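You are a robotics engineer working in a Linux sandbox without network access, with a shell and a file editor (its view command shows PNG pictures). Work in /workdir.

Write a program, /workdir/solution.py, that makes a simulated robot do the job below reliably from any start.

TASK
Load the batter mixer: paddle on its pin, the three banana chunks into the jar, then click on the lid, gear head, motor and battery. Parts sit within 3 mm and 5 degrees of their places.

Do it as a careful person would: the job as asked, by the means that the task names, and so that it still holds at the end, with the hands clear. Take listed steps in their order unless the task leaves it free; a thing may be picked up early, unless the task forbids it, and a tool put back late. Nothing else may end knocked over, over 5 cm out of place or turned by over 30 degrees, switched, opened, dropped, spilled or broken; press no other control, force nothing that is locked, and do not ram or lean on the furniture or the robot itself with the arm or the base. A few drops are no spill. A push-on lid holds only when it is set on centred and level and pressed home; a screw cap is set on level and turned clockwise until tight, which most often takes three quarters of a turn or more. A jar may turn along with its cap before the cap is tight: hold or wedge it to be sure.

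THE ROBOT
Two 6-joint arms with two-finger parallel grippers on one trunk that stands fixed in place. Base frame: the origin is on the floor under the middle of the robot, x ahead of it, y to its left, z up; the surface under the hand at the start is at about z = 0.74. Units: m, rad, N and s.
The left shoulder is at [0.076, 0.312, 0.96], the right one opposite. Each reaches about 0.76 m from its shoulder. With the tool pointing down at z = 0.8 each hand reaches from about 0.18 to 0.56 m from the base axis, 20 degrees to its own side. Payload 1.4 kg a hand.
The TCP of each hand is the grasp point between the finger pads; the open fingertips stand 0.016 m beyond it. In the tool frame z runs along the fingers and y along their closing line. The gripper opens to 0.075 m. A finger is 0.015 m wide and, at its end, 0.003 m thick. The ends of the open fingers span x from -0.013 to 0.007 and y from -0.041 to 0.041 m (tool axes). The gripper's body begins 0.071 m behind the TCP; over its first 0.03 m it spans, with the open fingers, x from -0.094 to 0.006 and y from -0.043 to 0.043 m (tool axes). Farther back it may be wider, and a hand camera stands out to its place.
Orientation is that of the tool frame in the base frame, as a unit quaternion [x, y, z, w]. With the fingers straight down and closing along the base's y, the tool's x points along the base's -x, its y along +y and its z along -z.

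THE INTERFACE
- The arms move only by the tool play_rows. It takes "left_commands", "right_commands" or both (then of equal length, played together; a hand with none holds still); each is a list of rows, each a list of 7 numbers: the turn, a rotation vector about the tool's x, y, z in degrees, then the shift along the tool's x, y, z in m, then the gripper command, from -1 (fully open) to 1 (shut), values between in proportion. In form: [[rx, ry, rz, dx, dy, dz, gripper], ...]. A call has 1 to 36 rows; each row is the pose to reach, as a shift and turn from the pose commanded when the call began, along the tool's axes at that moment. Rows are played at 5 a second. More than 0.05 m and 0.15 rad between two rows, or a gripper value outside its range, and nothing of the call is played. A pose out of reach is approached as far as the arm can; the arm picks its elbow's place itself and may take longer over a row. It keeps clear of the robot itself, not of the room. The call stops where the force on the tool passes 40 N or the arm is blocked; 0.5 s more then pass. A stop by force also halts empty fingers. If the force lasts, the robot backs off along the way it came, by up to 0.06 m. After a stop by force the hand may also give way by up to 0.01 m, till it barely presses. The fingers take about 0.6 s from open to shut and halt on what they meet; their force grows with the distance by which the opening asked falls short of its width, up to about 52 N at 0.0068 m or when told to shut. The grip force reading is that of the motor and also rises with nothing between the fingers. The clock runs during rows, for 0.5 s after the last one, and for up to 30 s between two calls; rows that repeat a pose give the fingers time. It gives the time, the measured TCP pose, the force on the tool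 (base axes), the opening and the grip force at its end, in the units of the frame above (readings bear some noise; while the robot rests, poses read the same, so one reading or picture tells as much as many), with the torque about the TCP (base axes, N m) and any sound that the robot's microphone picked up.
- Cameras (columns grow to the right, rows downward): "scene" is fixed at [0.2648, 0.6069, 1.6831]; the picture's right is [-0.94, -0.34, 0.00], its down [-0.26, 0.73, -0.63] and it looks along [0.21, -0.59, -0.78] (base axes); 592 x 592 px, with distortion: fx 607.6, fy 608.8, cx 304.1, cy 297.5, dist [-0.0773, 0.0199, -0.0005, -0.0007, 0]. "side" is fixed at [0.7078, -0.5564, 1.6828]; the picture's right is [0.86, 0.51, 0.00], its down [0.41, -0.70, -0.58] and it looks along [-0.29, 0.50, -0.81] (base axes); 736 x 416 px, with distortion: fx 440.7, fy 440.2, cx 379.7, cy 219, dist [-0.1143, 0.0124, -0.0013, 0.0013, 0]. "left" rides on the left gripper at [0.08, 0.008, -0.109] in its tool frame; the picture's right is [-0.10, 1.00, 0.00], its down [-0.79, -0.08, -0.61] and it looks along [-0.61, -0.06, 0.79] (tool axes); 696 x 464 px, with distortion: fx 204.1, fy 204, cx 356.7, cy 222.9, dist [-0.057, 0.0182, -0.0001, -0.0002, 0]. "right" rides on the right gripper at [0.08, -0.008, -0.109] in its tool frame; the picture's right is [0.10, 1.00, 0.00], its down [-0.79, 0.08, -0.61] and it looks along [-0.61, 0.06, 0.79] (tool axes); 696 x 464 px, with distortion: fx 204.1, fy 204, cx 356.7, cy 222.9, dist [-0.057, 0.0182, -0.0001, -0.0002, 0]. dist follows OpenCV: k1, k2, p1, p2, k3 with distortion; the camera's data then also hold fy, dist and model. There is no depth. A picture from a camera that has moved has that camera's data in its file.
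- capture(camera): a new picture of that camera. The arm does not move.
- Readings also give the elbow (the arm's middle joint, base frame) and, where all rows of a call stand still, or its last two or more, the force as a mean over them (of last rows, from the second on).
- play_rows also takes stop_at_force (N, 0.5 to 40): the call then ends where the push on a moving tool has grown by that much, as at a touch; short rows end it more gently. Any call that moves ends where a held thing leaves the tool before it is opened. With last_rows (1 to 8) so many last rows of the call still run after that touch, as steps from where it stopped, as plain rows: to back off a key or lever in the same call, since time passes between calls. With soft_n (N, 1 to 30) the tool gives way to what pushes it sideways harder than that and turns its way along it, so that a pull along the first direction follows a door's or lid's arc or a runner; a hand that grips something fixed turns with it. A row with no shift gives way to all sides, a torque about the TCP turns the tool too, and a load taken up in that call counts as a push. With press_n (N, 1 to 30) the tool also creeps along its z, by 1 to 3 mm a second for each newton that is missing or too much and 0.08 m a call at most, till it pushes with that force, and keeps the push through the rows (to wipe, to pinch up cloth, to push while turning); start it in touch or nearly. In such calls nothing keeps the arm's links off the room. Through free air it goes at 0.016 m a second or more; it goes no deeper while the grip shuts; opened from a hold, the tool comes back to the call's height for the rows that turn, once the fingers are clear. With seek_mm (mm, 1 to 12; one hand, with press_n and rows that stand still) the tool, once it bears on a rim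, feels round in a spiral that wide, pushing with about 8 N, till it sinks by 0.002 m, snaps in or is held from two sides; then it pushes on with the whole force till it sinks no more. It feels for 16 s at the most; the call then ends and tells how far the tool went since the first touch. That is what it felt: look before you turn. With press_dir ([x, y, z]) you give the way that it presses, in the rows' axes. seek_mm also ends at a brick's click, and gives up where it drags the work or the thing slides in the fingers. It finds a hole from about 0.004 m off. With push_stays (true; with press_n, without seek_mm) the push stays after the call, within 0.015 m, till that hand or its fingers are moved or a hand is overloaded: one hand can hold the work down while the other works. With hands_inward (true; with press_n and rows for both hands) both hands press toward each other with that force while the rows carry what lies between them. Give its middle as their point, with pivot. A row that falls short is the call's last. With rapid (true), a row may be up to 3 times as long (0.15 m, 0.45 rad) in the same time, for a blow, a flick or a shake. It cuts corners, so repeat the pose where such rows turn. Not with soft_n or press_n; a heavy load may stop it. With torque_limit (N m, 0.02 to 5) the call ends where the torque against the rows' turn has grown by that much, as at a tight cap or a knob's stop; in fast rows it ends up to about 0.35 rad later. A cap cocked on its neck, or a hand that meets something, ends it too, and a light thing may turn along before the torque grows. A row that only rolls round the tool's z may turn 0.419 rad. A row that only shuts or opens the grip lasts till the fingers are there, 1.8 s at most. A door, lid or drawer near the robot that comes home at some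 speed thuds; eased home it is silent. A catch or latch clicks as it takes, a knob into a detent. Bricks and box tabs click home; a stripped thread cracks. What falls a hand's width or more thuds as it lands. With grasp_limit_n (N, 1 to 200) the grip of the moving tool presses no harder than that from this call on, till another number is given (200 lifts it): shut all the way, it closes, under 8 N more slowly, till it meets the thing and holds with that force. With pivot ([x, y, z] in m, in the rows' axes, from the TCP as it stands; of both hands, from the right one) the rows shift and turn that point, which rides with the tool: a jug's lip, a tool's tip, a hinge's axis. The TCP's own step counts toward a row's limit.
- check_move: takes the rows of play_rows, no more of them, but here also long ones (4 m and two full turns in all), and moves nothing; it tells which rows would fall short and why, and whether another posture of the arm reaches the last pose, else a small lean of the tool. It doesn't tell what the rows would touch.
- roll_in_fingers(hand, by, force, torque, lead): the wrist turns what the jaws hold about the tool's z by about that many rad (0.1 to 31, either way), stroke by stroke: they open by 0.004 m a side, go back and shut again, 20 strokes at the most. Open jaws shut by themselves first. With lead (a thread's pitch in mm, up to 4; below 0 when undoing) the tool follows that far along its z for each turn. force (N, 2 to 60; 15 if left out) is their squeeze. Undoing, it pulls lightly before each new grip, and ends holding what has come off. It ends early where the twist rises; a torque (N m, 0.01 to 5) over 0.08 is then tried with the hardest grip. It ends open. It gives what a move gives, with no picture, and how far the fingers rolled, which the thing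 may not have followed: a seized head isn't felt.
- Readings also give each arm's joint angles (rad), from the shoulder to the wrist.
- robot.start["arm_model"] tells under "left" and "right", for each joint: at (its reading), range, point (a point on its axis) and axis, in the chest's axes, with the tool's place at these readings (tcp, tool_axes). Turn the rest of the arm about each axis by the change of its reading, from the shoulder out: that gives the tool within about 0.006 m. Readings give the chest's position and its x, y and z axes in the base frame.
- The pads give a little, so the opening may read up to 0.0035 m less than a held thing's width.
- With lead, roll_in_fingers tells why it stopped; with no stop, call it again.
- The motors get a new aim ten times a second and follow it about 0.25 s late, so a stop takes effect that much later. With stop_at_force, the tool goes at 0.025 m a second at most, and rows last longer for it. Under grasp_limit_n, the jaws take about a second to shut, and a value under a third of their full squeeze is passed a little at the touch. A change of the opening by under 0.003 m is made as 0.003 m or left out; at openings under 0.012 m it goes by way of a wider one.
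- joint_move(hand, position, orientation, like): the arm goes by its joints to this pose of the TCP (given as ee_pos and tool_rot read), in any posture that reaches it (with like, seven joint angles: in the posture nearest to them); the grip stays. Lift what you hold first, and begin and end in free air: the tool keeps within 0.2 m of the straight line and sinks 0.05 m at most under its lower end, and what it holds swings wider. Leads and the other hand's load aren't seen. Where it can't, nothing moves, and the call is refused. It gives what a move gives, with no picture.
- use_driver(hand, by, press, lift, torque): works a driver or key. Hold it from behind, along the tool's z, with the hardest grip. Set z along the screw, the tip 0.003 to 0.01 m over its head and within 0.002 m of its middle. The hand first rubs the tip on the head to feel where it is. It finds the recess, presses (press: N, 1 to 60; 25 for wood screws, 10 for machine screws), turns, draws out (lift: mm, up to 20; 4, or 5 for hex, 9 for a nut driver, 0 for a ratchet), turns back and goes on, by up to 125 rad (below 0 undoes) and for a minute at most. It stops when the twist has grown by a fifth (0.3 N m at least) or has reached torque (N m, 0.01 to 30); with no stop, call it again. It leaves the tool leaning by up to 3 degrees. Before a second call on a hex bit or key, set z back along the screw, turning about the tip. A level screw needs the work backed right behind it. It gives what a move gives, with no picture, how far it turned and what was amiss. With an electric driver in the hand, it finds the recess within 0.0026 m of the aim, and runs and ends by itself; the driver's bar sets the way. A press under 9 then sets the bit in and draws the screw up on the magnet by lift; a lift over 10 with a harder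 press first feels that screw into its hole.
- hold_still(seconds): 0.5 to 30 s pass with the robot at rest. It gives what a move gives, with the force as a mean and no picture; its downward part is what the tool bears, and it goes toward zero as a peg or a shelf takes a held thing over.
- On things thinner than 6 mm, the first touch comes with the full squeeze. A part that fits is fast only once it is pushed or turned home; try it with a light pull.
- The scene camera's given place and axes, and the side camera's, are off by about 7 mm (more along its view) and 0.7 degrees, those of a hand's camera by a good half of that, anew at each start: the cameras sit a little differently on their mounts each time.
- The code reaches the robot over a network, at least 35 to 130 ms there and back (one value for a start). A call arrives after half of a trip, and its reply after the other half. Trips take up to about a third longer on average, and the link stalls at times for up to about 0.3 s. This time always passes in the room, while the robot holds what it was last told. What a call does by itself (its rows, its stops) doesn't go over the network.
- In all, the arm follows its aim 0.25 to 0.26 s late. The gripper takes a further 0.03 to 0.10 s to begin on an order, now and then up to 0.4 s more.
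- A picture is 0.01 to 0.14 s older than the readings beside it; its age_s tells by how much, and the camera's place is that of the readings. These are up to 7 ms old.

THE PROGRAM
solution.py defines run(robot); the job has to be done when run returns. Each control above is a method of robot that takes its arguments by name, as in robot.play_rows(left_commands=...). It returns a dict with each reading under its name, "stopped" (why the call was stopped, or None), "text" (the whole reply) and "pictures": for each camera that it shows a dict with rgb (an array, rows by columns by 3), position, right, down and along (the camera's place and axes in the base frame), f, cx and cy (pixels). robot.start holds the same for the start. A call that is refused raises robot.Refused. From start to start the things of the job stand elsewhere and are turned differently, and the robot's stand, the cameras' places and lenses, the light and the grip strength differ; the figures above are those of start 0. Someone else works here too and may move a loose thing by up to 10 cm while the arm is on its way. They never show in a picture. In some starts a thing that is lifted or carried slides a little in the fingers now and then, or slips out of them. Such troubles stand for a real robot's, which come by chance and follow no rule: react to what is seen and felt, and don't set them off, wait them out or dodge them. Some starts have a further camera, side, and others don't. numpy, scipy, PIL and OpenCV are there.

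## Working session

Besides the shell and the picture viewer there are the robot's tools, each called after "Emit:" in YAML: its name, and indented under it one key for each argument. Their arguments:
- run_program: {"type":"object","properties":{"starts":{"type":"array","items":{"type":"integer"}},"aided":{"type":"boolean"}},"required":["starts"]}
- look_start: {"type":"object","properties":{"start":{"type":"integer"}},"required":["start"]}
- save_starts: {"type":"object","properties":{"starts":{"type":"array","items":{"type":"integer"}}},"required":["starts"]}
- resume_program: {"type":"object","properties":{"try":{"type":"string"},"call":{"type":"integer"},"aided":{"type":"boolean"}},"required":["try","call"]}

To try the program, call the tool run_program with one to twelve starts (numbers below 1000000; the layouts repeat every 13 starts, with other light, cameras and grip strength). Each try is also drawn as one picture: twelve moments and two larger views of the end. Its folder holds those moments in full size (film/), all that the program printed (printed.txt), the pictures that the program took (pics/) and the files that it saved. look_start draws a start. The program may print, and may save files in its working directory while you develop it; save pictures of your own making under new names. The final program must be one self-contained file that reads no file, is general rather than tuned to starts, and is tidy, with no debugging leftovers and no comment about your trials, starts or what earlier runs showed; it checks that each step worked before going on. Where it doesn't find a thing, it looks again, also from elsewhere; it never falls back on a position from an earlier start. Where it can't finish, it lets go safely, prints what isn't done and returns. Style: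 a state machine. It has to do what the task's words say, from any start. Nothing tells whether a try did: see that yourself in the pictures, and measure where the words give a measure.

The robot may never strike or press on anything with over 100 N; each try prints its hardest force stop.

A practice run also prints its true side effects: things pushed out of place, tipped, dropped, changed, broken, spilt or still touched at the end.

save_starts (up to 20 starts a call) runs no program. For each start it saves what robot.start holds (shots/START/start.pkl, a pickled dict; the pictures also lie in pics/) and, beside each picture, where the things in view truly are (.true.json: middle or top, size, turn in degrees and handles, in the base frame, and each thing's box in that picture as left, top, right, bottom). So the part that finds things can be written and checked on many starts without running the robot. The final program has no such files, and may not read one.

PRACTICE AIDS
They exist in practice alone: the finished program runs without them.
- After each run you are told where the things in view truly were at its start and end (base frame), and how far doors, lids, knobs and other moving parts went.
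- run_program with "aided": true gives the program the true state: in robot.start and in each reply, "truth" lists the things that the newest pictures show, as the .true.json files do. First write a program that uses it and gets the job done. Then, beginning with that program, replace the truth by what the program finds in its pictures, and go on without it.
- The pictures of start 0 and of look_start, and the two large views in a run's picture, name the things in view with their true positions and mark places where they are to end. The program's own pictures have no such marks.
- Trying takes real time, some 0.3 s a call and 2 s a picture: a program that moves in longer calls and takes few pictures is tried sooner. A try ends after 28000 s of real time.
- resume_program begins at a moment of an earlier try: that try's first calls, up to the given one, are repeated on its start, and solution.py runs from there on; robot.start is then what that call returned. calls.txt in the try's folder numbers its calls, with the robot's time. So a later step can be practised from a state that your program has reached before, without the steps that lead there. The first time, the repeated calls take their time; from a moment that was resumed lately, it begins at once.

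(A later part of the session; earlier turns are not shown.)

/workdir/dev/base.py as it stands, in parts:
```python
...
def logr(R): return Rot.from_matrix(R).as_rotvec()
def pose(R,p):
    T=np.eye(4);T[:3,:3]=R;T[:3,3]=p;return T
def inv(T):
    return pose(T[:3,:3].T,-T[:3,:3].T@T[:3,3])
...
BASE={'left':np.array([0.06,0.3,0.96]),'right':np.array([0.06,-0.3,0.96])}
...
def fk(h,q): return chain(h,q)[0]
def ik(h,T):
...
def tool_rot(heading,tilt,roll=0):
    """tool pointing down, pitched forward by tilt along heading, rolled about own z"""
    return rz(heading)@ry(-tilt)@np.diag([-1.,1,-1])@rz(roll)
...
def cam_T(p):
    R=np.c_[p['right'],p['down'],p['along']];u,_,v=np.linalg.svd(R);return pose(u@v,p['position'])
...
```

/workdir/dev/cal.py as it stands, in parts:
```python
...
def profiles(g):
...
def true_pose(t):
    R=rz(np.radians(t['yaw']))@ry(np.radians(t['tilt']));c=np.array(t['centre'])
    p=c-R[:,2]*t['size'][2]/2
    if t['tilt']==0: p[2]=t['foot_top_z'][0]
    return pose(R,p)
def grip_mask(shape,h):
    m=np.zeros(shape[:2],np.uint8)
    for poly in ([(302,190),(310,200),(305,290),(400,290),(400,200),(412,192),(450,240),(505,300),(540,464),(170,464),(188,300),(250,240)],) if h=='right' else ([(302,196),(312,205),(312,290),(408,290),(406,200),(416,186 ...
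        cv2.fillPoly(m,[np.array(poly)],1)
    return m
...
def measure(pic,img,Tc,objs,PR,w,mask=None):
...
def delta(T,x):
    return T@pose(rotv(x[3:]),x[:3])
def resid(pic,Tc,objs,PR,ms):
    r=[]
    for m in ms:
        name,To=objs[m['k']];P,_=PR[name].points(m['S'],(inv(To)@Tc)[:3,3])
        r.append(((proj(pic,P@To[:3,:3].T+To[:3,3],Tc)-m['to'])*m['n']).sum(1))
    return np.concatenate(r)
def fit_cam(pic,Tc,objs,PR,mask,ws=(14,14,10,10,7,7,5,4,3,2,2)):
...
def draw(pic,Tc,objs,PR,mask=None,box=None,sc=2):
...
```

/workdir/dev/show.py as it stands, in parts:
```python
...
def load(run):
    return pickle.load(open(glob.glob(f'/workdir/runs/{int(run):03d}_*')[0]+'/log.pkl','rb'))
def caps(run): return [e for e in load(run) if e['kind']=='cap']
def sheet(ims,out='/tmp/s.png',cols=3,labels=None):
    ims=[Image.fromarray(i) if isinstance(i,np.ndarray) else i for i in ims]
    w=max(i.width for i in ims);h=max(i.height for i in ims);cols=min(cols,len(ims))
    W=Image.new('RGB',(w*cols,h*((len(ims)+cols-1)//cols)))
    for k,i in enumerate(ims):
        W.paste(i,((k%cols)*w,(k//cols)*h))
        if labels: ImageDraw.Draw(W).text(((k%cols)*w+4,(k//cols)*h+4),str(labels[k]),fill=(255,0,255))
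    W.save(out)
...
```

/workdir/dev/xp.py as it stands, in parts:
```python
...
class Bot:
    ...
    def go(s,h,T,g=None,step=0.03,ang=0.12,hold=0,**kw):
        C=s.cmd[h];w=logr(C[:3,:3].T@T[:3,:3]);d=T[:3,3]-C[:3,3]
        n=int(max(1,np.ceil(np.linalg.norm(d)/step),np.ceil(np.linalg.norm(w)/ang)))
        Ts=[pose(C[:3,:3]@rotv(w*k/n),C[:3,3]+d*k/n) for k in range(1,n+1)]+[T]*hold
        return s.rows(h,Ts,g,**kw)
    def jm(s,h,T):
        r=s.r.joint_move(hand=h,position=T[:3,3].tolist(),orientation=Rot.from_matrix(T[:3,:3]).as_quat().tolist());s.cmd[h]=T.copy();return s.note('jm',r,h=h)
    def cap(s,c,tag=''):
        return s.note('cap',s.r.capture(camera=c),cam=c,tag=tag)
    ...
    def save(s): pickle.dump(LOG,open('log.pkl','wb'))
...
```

View /tmp/s.png

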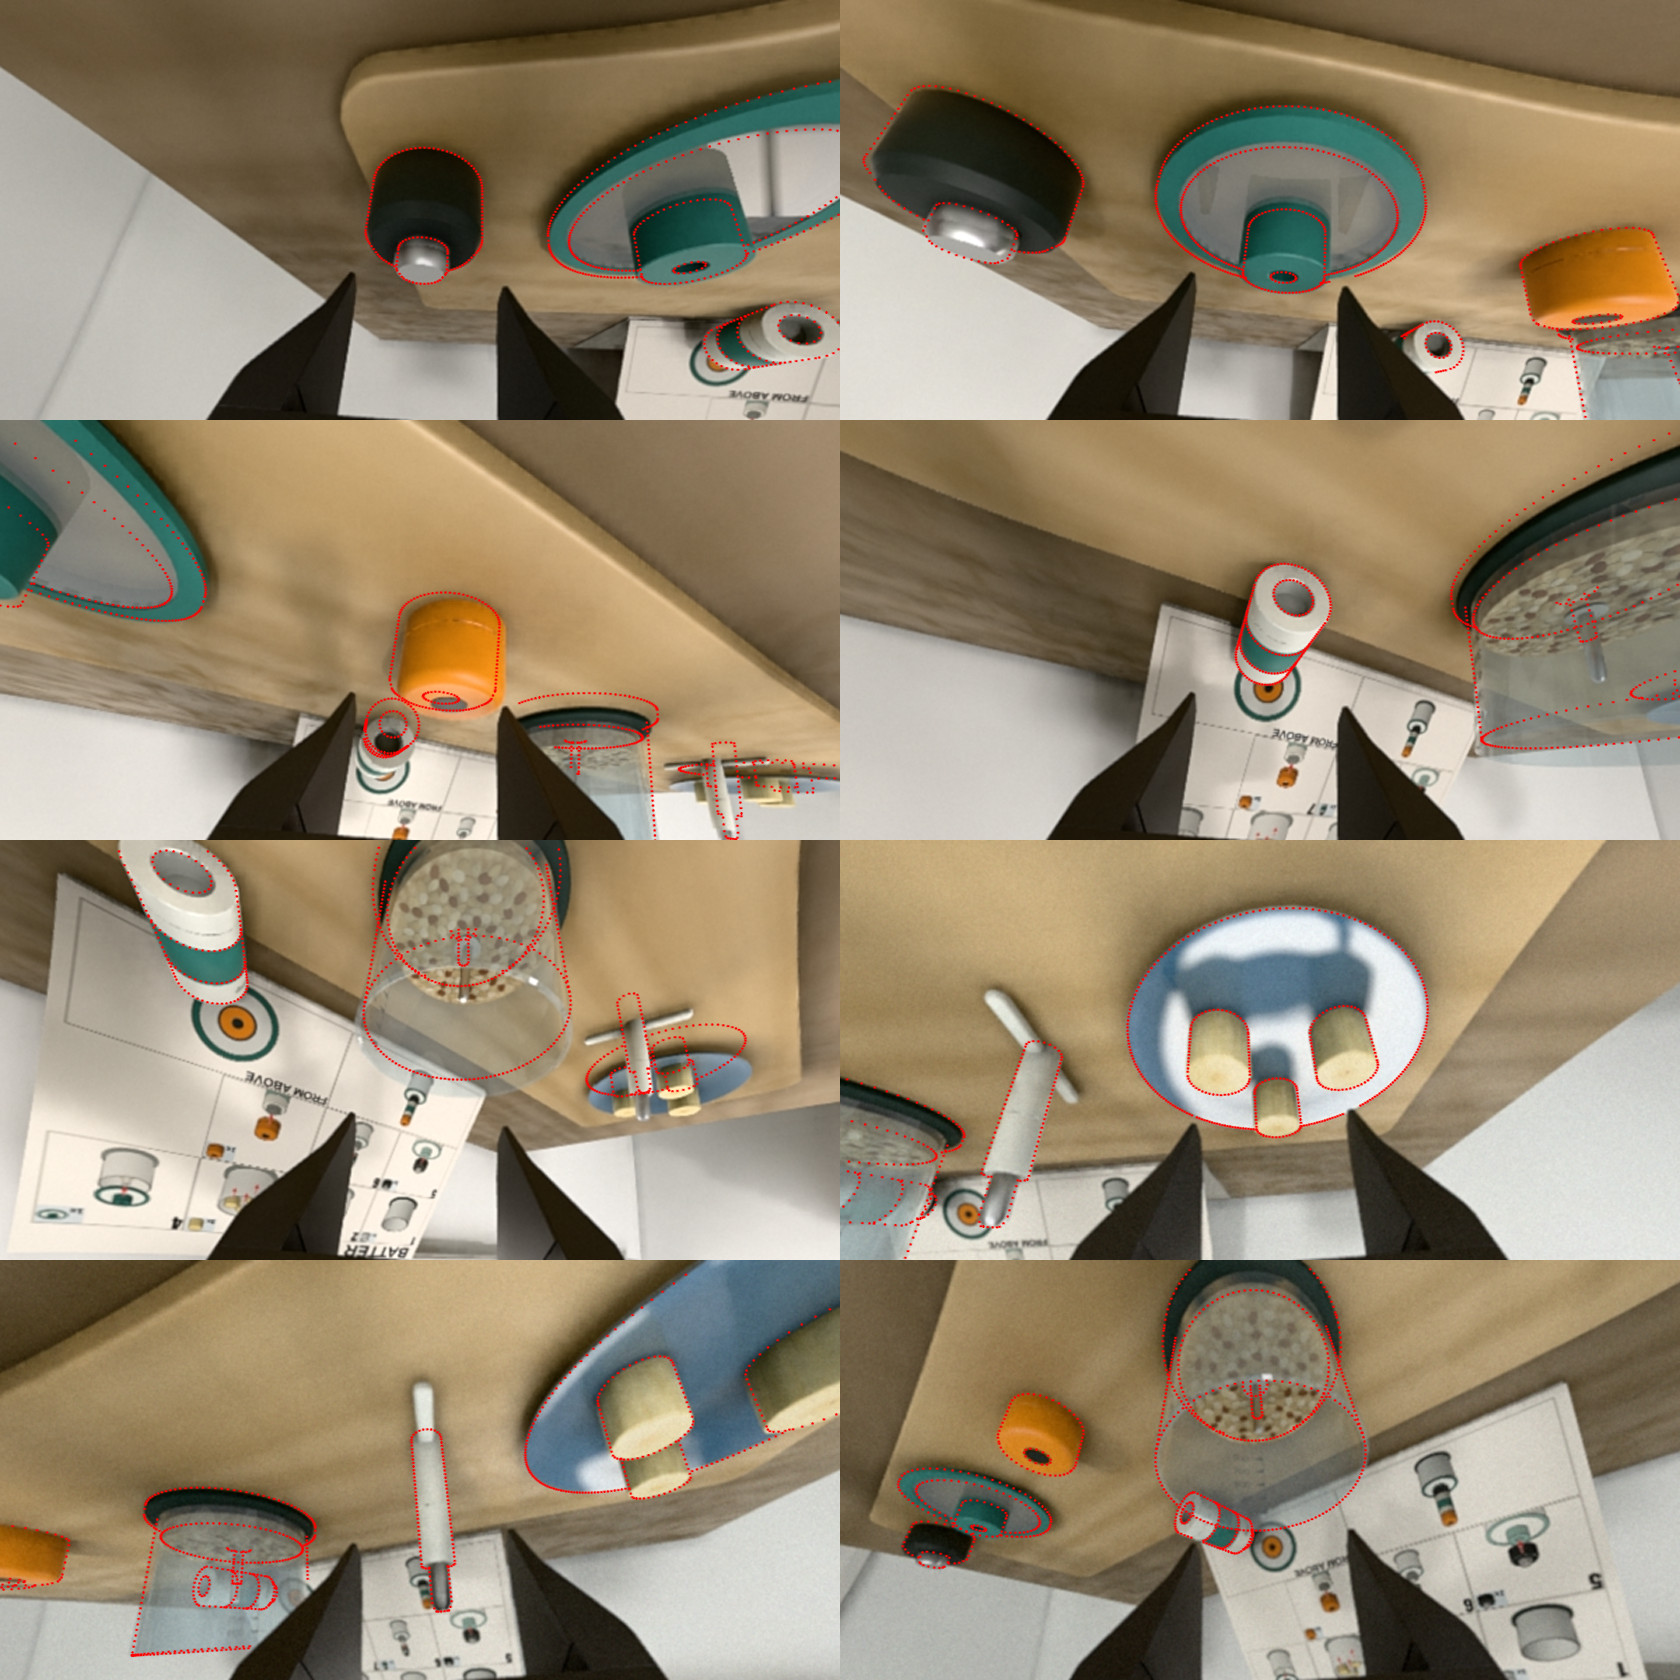

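```bash
cd /workdir/dev; cat > c2.py <<'E'
from cal import *
import json
from scipy.optimize import least_squares
np.set_printoptions(precision=2,suppress=True,linewidth=170)
th=json.load(open('/workdir/shots/0/pics/000_scene.true.json'))['things']
PR=profiles(G);objs=[(t['name'],true_pose(t)) for t in th if t['name'] in PR]
c=caps(4);cams=pickle.load(open('cams4.pkl','rb'))
def mount(h):
    s=1 if h=='left' else -1
    R=np.c_[[-.0975*s,.9952,0],[-.7865,-.0771*s,-.6128],[-.61,-.0598*s,.7902]];u,_,v=np.linalg.svd(R)
    return pose(u@v,[.08,.008*s,-.109])
def qof(i):
    h=c[i]['cam'];return ik(h,cam_T(c[i]['r']['pictures'][h])@inv(mount(h)))
def pred(i,x): h=c[i]['cam'];return delta(fk(h,qof(i)+x[:6])@mount(h),x[6:12])
for h,idx,bad in(('right',[0,1,2,4,5,6,8,9,10,13],[3,7,11,12,14]),('left',list(range(15,24)),[])):
    def res(x,idx):
        r=[]
        for i in idx:
            T=pred(i,x);r+=[*(cams[i][:3,3]-T[:3,3])*1000,*np.degrees(logr(cams[i][:3,:3]@T[:3,:3].T))*3]
        return np.r_[r,x[:6]/.04,x[6:9]/.003,x[9:]/.005]
    x=least_squares(res,np.zeros(12),args=(idx,),loss='soft_l1').x
    print(h,np.degrees(x[:6]),x[6:9]*1000,np.degrees(x[9:]))
    for i in bad:
        pic=c[i]['r']['pictures'][h];best=None;mask=grip_mask(pic['rgb'].shape,h)
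        for dp in (-.03,0,.03):
            T,e=fit_cam(pic,pred(i,x+np.eye(12)[3]*dp),objs,PR,mask,ws=(7,7,5,4,3,2,2))
            sc=sum(m['w'][np.linalg.norm(m['to']-m['uv'],axis=1)<1].sum() for m in measure(pic,pic['rgb'].astype(np.float32),T,objs,PR,2,mask))
            if best is None or sc>best[0]: best=(sc,T,e)
        cams[i]=best[1]
    for i in sorted(idx+bad): print(i,res(x,[i])[:6]/[1,1,1,3,3,3],np.degrees(qof(i)))
pickle.dump(cams,open('cams4b.pkl','wb'))
E
python3 c2.py
cat > ba.py <<'E'
from cal import *
def bundle(views,objs,g,free,rounds=(4,4,3,3,2,2,2),objsig=0.0004,verbose=True):
    """views: dict(pic,T,mask,objs(list of indices)); objs: list [name,T,sigma_pos,sigma_rot]"""
    g0=dict(g);O0=[o[1].copy() for o in objs]
    for w in rounds:
        PR=profiles(g);PRs=[profiles({**g,k:g[k]+0.01}) for k in free]
        ng=len(free);no=len(objs);N=ng+6*no+6*len(views);blocks=[]
        for vi,v in enumerate(views):
            ids=v.get('objs',range(no));ob=[(objs[k][0],objs[k][1]) for k in ids];pic=v['pic']
            ms=measure(pic,cv2.GaussianBlur(pic['rgb'].astype(np.float32),(0,0),.5),v['T'],ob,PR,w,v['mask'])
            for m in ms:
                k=list(ids)[m['k']];r=resid(pic,v['T'],ob,PR,[m]);cols=[];J=[]
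                for a in range(ng):
                    if free[a][0]=={'gear head':'g','splash lid':'l','battery pack':'b','motor unit':'m','mixer jar':'j','mixing paddle':'p','banana chunk':'c','banana saucer':'s'}[objs[k][0]]:
                        cols.append(a);J.append((resid(pic,v['T'],ob,PRs[a],[m])-r)/0.01)
                for a,e in enumerate(np.eye(6)):
                    o2=list(ob);o2[m['k']]=(ob[m['k']][0],delta(ob[m['k']][1],e*1e-5))
                    cols.append(ng+6*k+a);J.append((resid(pic,v['T'],o2,PR,[m])-r)/1e-5)
                    cols.append(ng+6*no+6*vi+a);J.append((resid(pic,delta(v['T'],e*1e-5),ob,PR,[m])-r)/1e-5)
                blocks.append((np.array(cols),np.stack(J,1),r,m['w']))
        x=np.zeros(N);pw=np.zeros(N);pm=np.zeros(N)
        pw[:ng]=1/1.5**2;pm[:ng]=[g0[k]-g[k] for k in free]
        for k,o in enumerate(objs):
            D=inv(o[1])@O0[k];pw[ng+6*k:ng+6*k+6]=1/np.r_[np.broadcast_to(o[2],3),[o[3]]*3]**2;pm[ng+6*k:ng+6*k+6]=np.r_[D[:3,3],logr(D[:3,:3])]
        pw[ng+6*no:]=np.tile([1e4]*3+[1e3]*3,len(views))
        for _ in range(6):
            H=np.diag(pw);b=pw*pm
            for cols,J,r,wt in blocks:
                ww=wt/(1+((r+J@x[cols])/(w*.22))**2);H[np.ix_(cols,cols)]+=J.T@(J*ww[:,None]);b[cols]-=J.T@(ww*r)
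            x=np.linalg.solve(H,b)
        g={**g,**{k:g[k]+x[a] for a,k in enumerate(free)}}
        for k,o in enumerate(objs): o[1]=delta(o[1],x[ng+6*k:ng+6*k+6])
        for vi,v in enumerate(views): v['T']=delta(v['T'],x[ng+6*no+6*vi:ng+6*no+6*vi+6])
        if verbose: print(w,np.median(np.concatenate([abs(r+J@x[cols])[wt>.3] for cols,J,r,wt in blocks])))
    sd=np.sqrt(np.diag(np.linalg.inv(H)))
    print(' '.join(f'{k}={g[k]:.2f}({sd[a]:.1f})' for a,k in enumerate(free)))
    for k,o in enumerate(objs): print(o[0],np.round((o[1][:3,3]-O0[k][:3,3])*1000,1),end='; ')
    print()
    return g
if __name__=='__main__':
    import json
    th=json.load(open('/workdir/shots/0/pics/000_scene.true.json'))['things']
    PR=profiles(G);objs=[[t['name'],true_pose(t),[4e-4,4e-4,1e-4] if t['tilt']==0 else 4e-4,1e-4 if t['tilt']==0 else 5e-3] for t in th if t['name'] in PR]
    c=caps(4);cams=pickle.load(open('cams4b.pkl','rb'))
    views=[dict(pic=c[i]['r']['pictures'][c[i]['cam']],T=cams[i],mask=grip_mask((464,696),c[i]['cam'])) for i in range(24)]
    g=dict(G,l_rh=18.5,l_z0=6,l_z1=10,l_z1b=10,l_zh=10,j_zp=58,j_zb=25,j_zo=23)
    g=bundle(views,objs,g,[k for k in G if k not in('g_sd','g_sr','b_sd','b_sr','m_sd','l_rp')])
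    pickle.dump((g,objs,[v['T'] for v in views]),open('ba4.pkl','wb'))
    PR=profiles(g);ob=[o[:2] for o in objs]
    def z(i,cx,cy,w): return draw(views[i]['pic'],views[i]['T'],ob,PR,None,(cx-w,cy-w,cx+w,cy+w),300/w)[::-1,::-1]
    sheet([z(3,353,155,65),z(7,372,140,105),z(11,372,170,60),z(12,368,150,60),z(20,360,170,95),z(14,385,90,90)])
E
time python3 ba.py
```

```text
right [-0.89  1.2  -0.77  1.8   1.3  -1.99] [9.47 7.01 0.69] [ 0.05  0.02 -0.1 ]
0 [ 1.11  5.28  1.83  0.21 -0.13  0.16] [-11.87  46.92  57.95  69.29  90.02   0.73]
1 [ 1.21  5.96  2.53  0.02 -0.13  0.15] [-11.84  49.65  64.78  54.82  90.01   0.67]
2 [ 0.67  5.38 -0.17  0.19  0.02  0.01] [-11.89  41.71  83.14  41.55  89.92   0.6 ]
3 [ 6.62 -0.29 -3.12  1.95  1.25  1.11] [-11.94  30.08 112.36  -0.57  89.75   0.57]
4 [-1.66  0.94 -0.15 -0.09 -0.77 -0.18] [ 2.78 47.15 59.72 67.37 90.17  0.44]
5 [-0.81  1.45  0.08 -0.06 -0.84 -0.14] [ 2.75 49.92 66.61 52.4  90.18  0.48]
6 [-0.93  0.16 -2.91  0.09 -0.82 -0.14] [ 2.82 42.65 84.11 39.81 90.2   0.53]
7 [ 2.77 -1.46 -2.78  0.38  0.49  0.33] [  2.83  31.76 112.56  -2.42  90.22   0.57]
8 [ 1.8  -4.27 -1.34 -0.86  1.97  0.01] [22.08 60.25 35.54 78.79 90.39  0.58]
9 [ 2.7  -3.64  1.49 -0.31  0.46 -0.  ] [22.13 62.25 46.74 61.82 90.46  0.69]
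10 [ 3.4  -3.61  0.38 -0.25  0.78  0.18] [22.06 49.76 70.76 46.07 90.47  0.72]
11 [ 1.22 -2.15  2.1  -0.36  1.61 -0.18] [ 22.23  36.79 103.83   0.97  90.72   0.63]
12 [ 4.02  1.19 -2.83  0.35  0.65  0.56] [18.35 51.6  62.9  24.5  90.51  0.43]
13 [ 0.42 -4.18 -4.56 -0.05 -0.02  0.07] [33.49 50.7  39.33 58.76 90.33  0.46]
14 [ 2.5  -4.29 -3.94 -0.04  0.3   0.22] [33.53 52.16 50.25 36.63 90.42  0.45]
left [ 0.32  0.07  0.16 -2.01  0.59 -1.  ] [-1.98 -2.51 -3.85] [-0.11 -0.    0.06]
15 [ 0.81  2.54 -2.32 -0.5  -0.12 -0.02] [ 0.03 18.92 88.11 63.72 89.64 -0.27]
16 [-3.73 -1.4  -2.85  0.06 -1.44 -0.12] [-3.23 53.2  54.13 61.91 89.75 -0.15]
17 [ 0.28 -0.49  2.32 -0.07  0.38 -0.2 ] [-3.28 38.59 94.12 18.97 89.77 -0.16]
18 [-0.13 -1.26 -1.18  0.03 -0.12  0.01] [11.39 51.95 45.75 71.49 89.98 -0.35]
19 [ 0.42 -0.43  1.77  0.12  0.23 -0.01] [11.46 34.72 93.2  23.66 89.97 -0.26]
20 [ 0.1  -0.53  3.59  0.24  0.32 -0.07] [ 11.42  31.29 108.63   1.93  89.92  -0.21]
21 [-0.68  1.23 -1.2  -0.22 -0.2   0.17] [27.65 47.09 47.77 49.02 90.39  0.28]
22 [ 0.2   1.08 -0.45  0.03 -0.01  0.14] [27.74 57.36 38.66 55.42 90.46  0.29]
23 [-0.67  1.55  1.02  0.01 -0.11  0.13] [27.7  58.02 40.38 45.5  90.47  0.37]
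4 0.24593293151858595
4 0.21409007362571153
3 0.17874026623301928
3 0.17293790430953815
2 0.1385792318140767
2 0.1381102862362809
2 0.13837597744536634
g_r=25.58(0.1) g_z1=25.28(0.4) g_r2=23.06(0.1) g_z2=31.55(0.2) g_r3=11.91(0.1) g_z3=40.34(0.3) g_r4=9.89(0.3) g_h=43.38(0.3) l_z0=6.40(0.2) l_r=56.65(0.1) l_z1=10.65(0.2) l_r1=48.09(0.1) l_z1b=10.04(0.2) l_rh=19.83(0.0) l_zh=9.92(0.2) l_h=33.04(0.2) l_rb=5.96(0.1) b_r=23.40(0.0) b_z1=31.14(0.4) b_z2=33.61(0.2) b_r2=19.57(0.3) b_h=35.70(0.1) b_r3=7.80(0.1) m_sr=12.18(0.1) m_r=23.46(0.1) m_z1=23.67(0.2) m_z2=54.86(0.2) m_z3=76.96(0.3) m_r4=21.46(1.3) m_z4=78.17(0.8) m_r5=14.58(1.1) m_z5=85.60(1.1) m_r6=12.39(1.2) m_h=87.09(0.9) j_r=57.77(0.1) j_z1=4.06(0.2) j_r1=50.34(0.1) j_z1b=7.02(1.5) j_r2=53.58(0.1) j_r3=51.00(1.5) j_h=100.76(0.1) j_ro=47.60(0.1) j_zo=24.50(0.1) j_rb=7.30(0.3) j_zb=24.26(0.3) j_rp=3.00(0.1) j_zp=58.93(0.3) p_r=8.10(0.0) p_z1=69.09(0.3) p_r2=4.79(0.1) p_z2=87.90(0.8) p_r3=3.02(0.4) p_h=91.17(0.3) c_r=14.58(0.0) c_h=25.97(0.1) s_r=75.15(0.1) s_h=11.25(0.2)
mixer jar [-0.3 -0.9 -0.1]; mixing paddle [ 0.5  0.1 -0. ]; banana chunk [0.3 0.3 0. ]; banana chunk [-0.2  0.2  0. ]; banana chunk [-0.2 -0.4  0. ]; splash lid [-0.   0.1  0. ]; gear head [-0.1  0.3  0. ]; motor unit [0.6 0.4 0.5]; battery pack [-0.2 -0.2  0. ]; banana saucer [-0.3  0.2 -0. ]; 
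real	0m12.855s
user	0m11.244s
sys	0m0.302s
```

View /tmp/s.png

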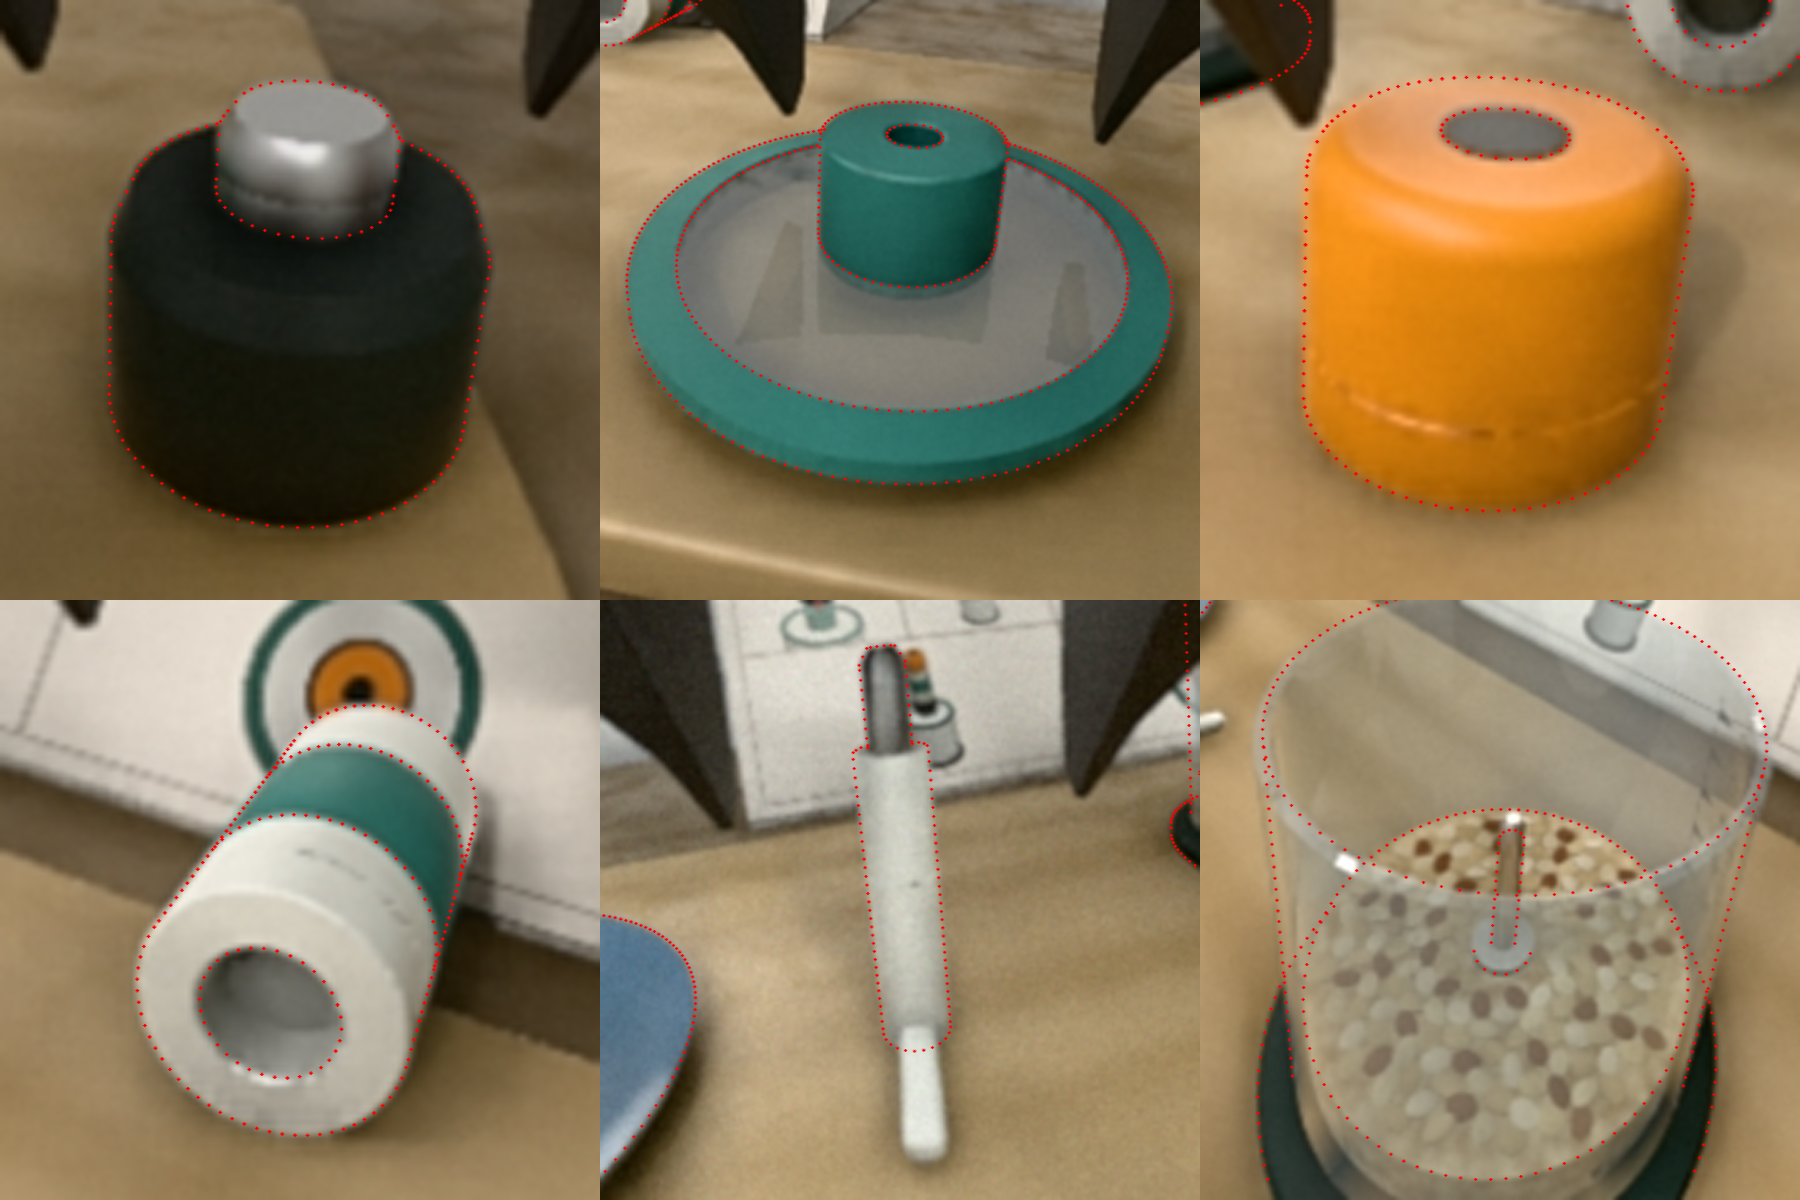

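```bash
cd /workdir/dev && cat >> xp.py <<'E'
def mount(h):
    s=1 if h=='left' else -1
    R=np.c_[[-.0975*s,.9952,0],[-.7865,-.0771*s,-.6128],[-.61,-.0598*s,.7902]];u,_,v=np.linalg.svd(R)
    return pose(u@v,[.08,.008*s,-.109])
E
cat > e3.py <<'E'
def run(robot):
    np.set_printoptions(precision=4,suppress=True,linewidth=150)
    b=Bot(robot);D=np.radians
    for h in BASE: b.jm(h,b.cmd[h])
    for h,y in(('left',.3),('right',-.3)):
        b.go(h,pose(tool_rot(0,D(60)),[0.5,y,1.0]),hold=2)
        for g in (-1,-.6,-.3,0,.3,.6,1,-1):
            r=b.go(h,b.cmd[h],g=g,hold=4);b.cap(h,f'own {r[h+"_grip_width"]}');print(g,r[h+'_grip_width'],r[h+'_grip_force'])
    # right looks along +y at the left gripper
    TR=pose(tool_rot(D(65),D(70)),[0.36,-0.04,1.03]);print(ik('right',TR));b.go('right',TR,hold=2)
    for roll in (0,-90,90):
      for g in (-1,1):
        TL=pose(tool_rot(D(-25),D(0),D(roll)),[0.38,0.12,0.92]);print(ik('left',TL))
        b.go('left',TL,g=g,hold=4);b.cap('right',f'left roll {roll}')
    b.cap('scene');b.cap('side')
    b.save()
E
cat base.py xp.py e3.py > ../solution.py
```

```text
(no output)
```

Emit:
run_program:
  starts: [1]
  aided: true

```text
start 1: the program ran to its end; ended at 63 s after 51 calls; force stops 0; side effects: none; picture: runs/005_start1/film.png
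truly, at the start (base frame, m): mixer jar middle [0.54, 0.006, 0.804], turned 0.0 degrees; mixing paddle middle [0.492, 0.187, 0.8], turned -16.0 degrees; banana chunk middle [0.494, 0.343, 0.772], turned -91.0 degrees; banana chunk middle [0.488, 0.285, 0.772], turned -41.0 degrees; banana chunk middle [0.543, 0.309, 0.772], turned 9.0 degrees; splash lid middle [0.46, -0.296, 0.771], turned -91.0 degrees; gear head middle [0.49, -0.434, 0.776], turned 25.0 degrees; motor unit middle [0.592, -0.184, 0.777], turned 142.0 degrees; battery pack middle [0.591, -0.367, 0.772], turned 159.0 degrees; banana saucer middle [0.509, 0.312, 0.76], turned -91.0 degrees
truly, at the end (base frame, m): mixer jar middle [0.54, 0.006, 0.804], turned 0.0 degrees; mixing paddle middle [0.492, 0.187, 0.8], turned -16.0 degrees; banana chunk middle [0.494, 0.343, 0.772], turned -91.0 degrees; banana chunk middle [0.488, 0.285, 0.772], turned -41.0 degrees; banana chunk middle [0.543, 0.309, 0.772], turned 9.0 degrees; splash lid middle [0.46, -0.296, 0.771], turned -91.0 degrees; gear head middle [0.49, -0.434, 0.776], turned 25.0 degrees; motor unit middle [0.592, -0.184, 0.777], turned 142.0 degrees; battery pack middle [0.591, -0.367, 0.772], turned 159.0 degrees; mixer board middle [0.519, -0.013, 0.762], turned -91.0 degrees; banana saucer middle [0.509, 0.312, 0.76], turned -91.0 degrees; mixer leaflet middle [0.769, 0.032, 0.873], turned -90.0 degrees
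-1 0.0749 0.0
-0.6 0.06 0.1
-0.3 0.049 0.0
0 0.0379 0.1
0.3 0.0259 0.2
0.6 0.0149 0.0
1 0.0 46.0
-1 0.0744 0.1
-1 0.0749 0.0
-0.6 0.06 0.2
-0.3 0.049 0.1
0 0.0379 0.0
0.3 0.0259 0.1
0.6 0.0149 0.1
1 0.0 46.3
-1 0.0749 0.0
[ 0.5023 -0.2237  2.2698 -0.0515  0.9821 -0.2454]
[0.5043 0.5585 1.3461 1.237  1.5708 0.0679]
[0.5043 0.5585 1.3461 1.237  1.5708 0.0679]
[0.3924 0.3812 1.6082 1.1523 1.5708 1.5268]
[0.3924 0.3812 1.6082 1.1523 1.5708 1.5268]
[ 0.6303  0.4065  1.5724  1.1626  1.5708 -1.3769]
[ 0.6303  0.4065  1.5724  1.1626  1.5708 -1.3769]
```

```bash
cd /workdir/dev; python3 show.py 5 "[16,17,18,19,20,21]" "(100,0,620,330)" 1.6 2
```

```text
(no output)
```

View /tmp/s.png

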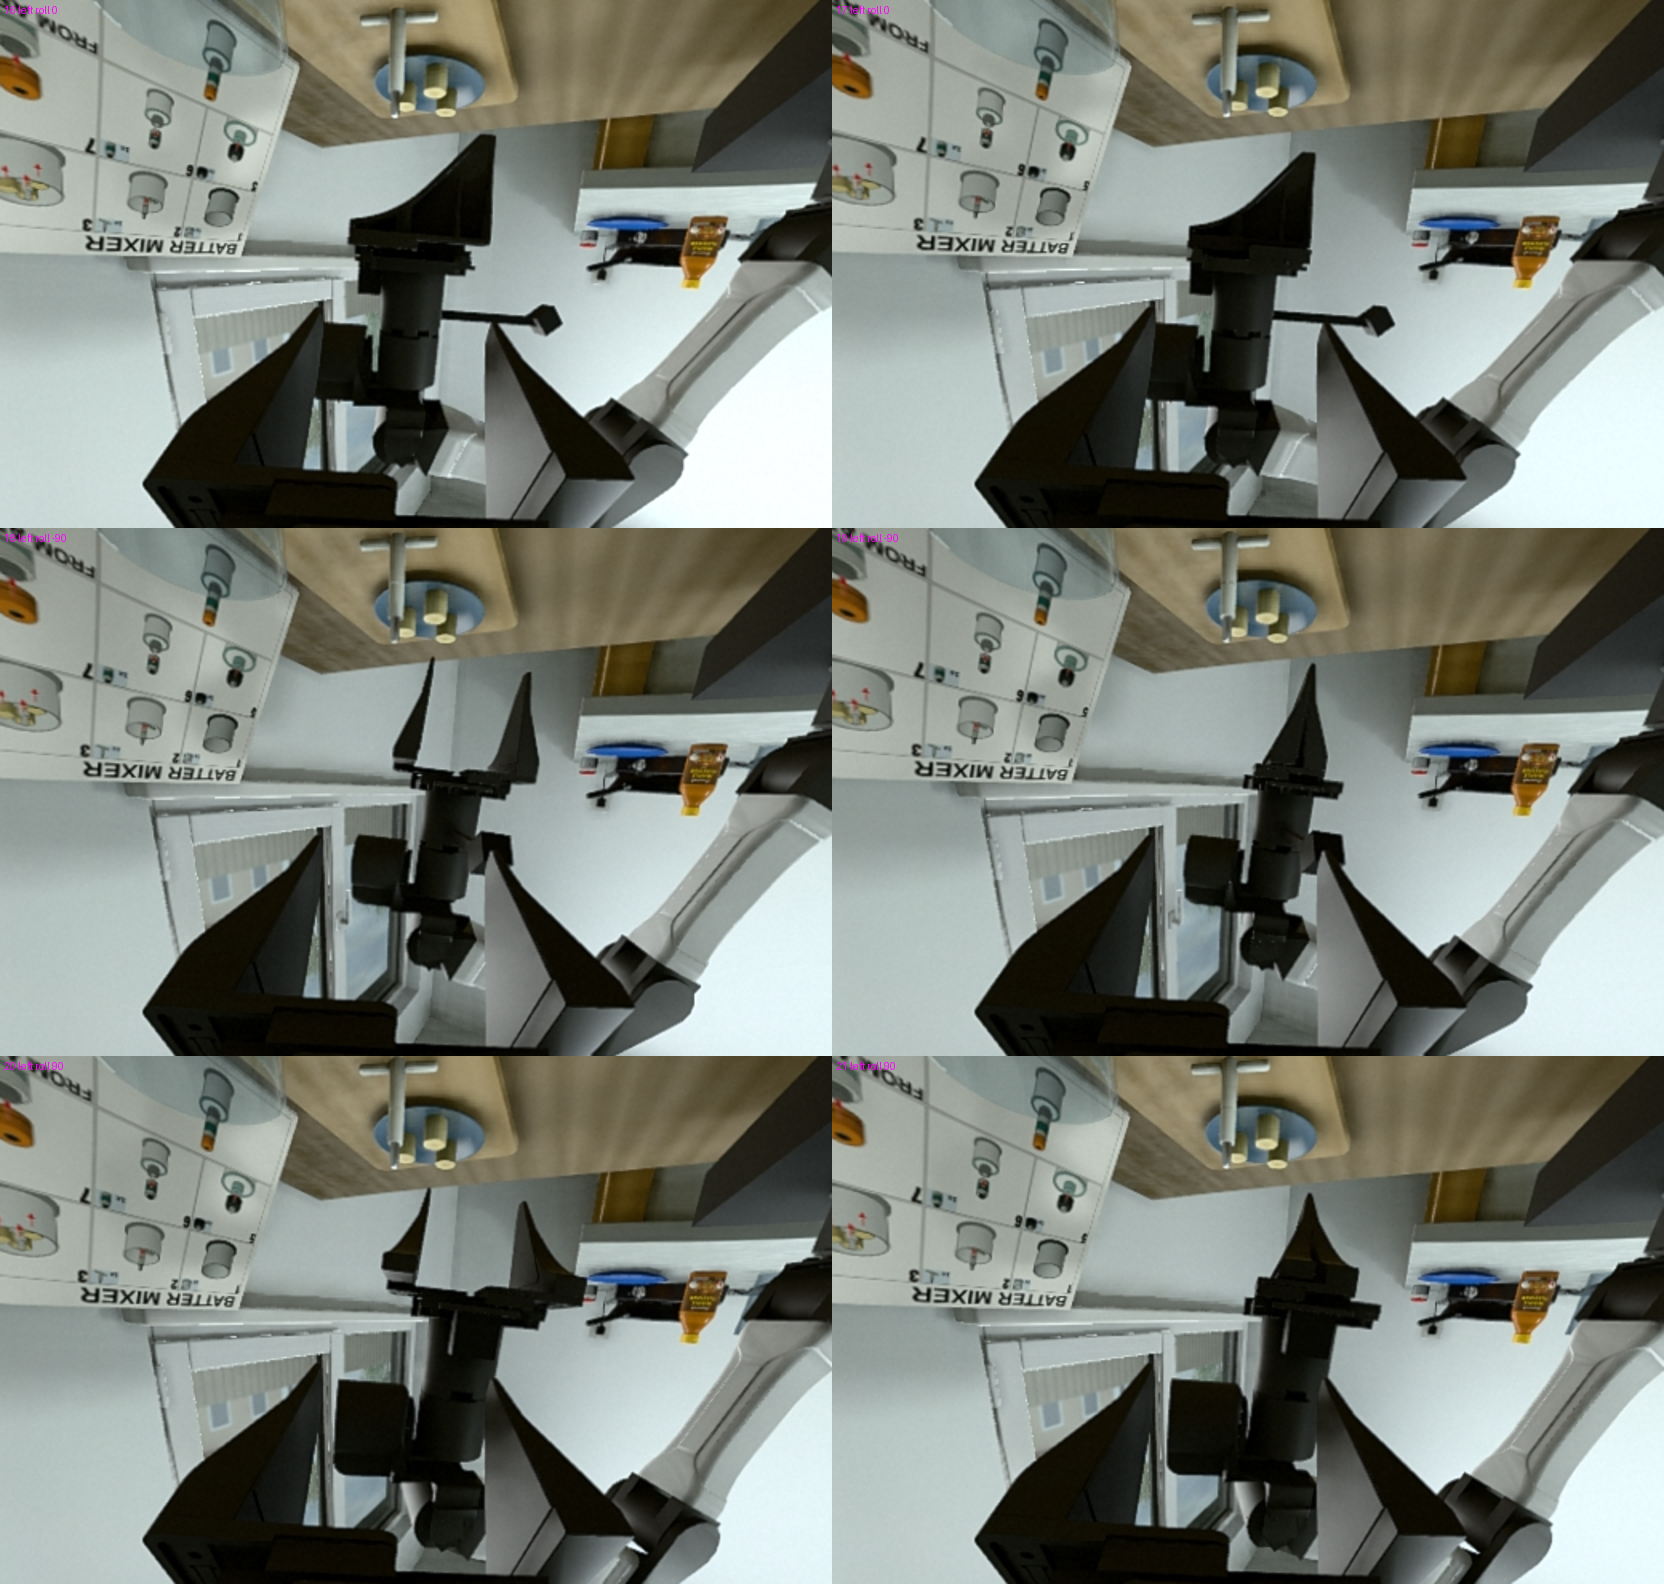

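```bash
cd /workdir/dev; python3 - <<'E'
from show import *
import cv2
c=caps(5)
def z(i,box,s):
    im=c[i]['r']['pictures'][c[i]['cam']]['rgb'][box[1]:box[3],box[0]:box[2]]
    im=(255*(im/255.)**.55).astype(np.uint8);im=cv2.resize(im,None,fx=s,fy=s,interpolation=cv2.INTER_CUBIC)
    for x in range((box[0]+19)//20*20,box[2],20): cv2.putText(im,str(x),(int((x-box[0]+.5)*s)-10,22),0,.3,(255,0,0));cv2.line(im,(int((x-box[0]+.5)*s),0),(int((x-box[0]+.5)*s),10),(255,0,0))
    for y in range((box[1]+19)//20*20,box[3],20): cv2.putText(im,str(y),(12,int((y-box[1]+.5)*s)+3),0,.3,(255,0,0));cv2.line(im,(0,int((y-box[1]+.5)*s)),(10,int((y-box[1]+.5)*s)),(255,0,0))
    return im
B=(175,170,525,400)
sheet([z(8,B,2.5),z(11,B,2.5),z(14,B,2.5),z(16,(300,70,470,182),5.14)],cols=2)
E
```

```text
(no output)
```

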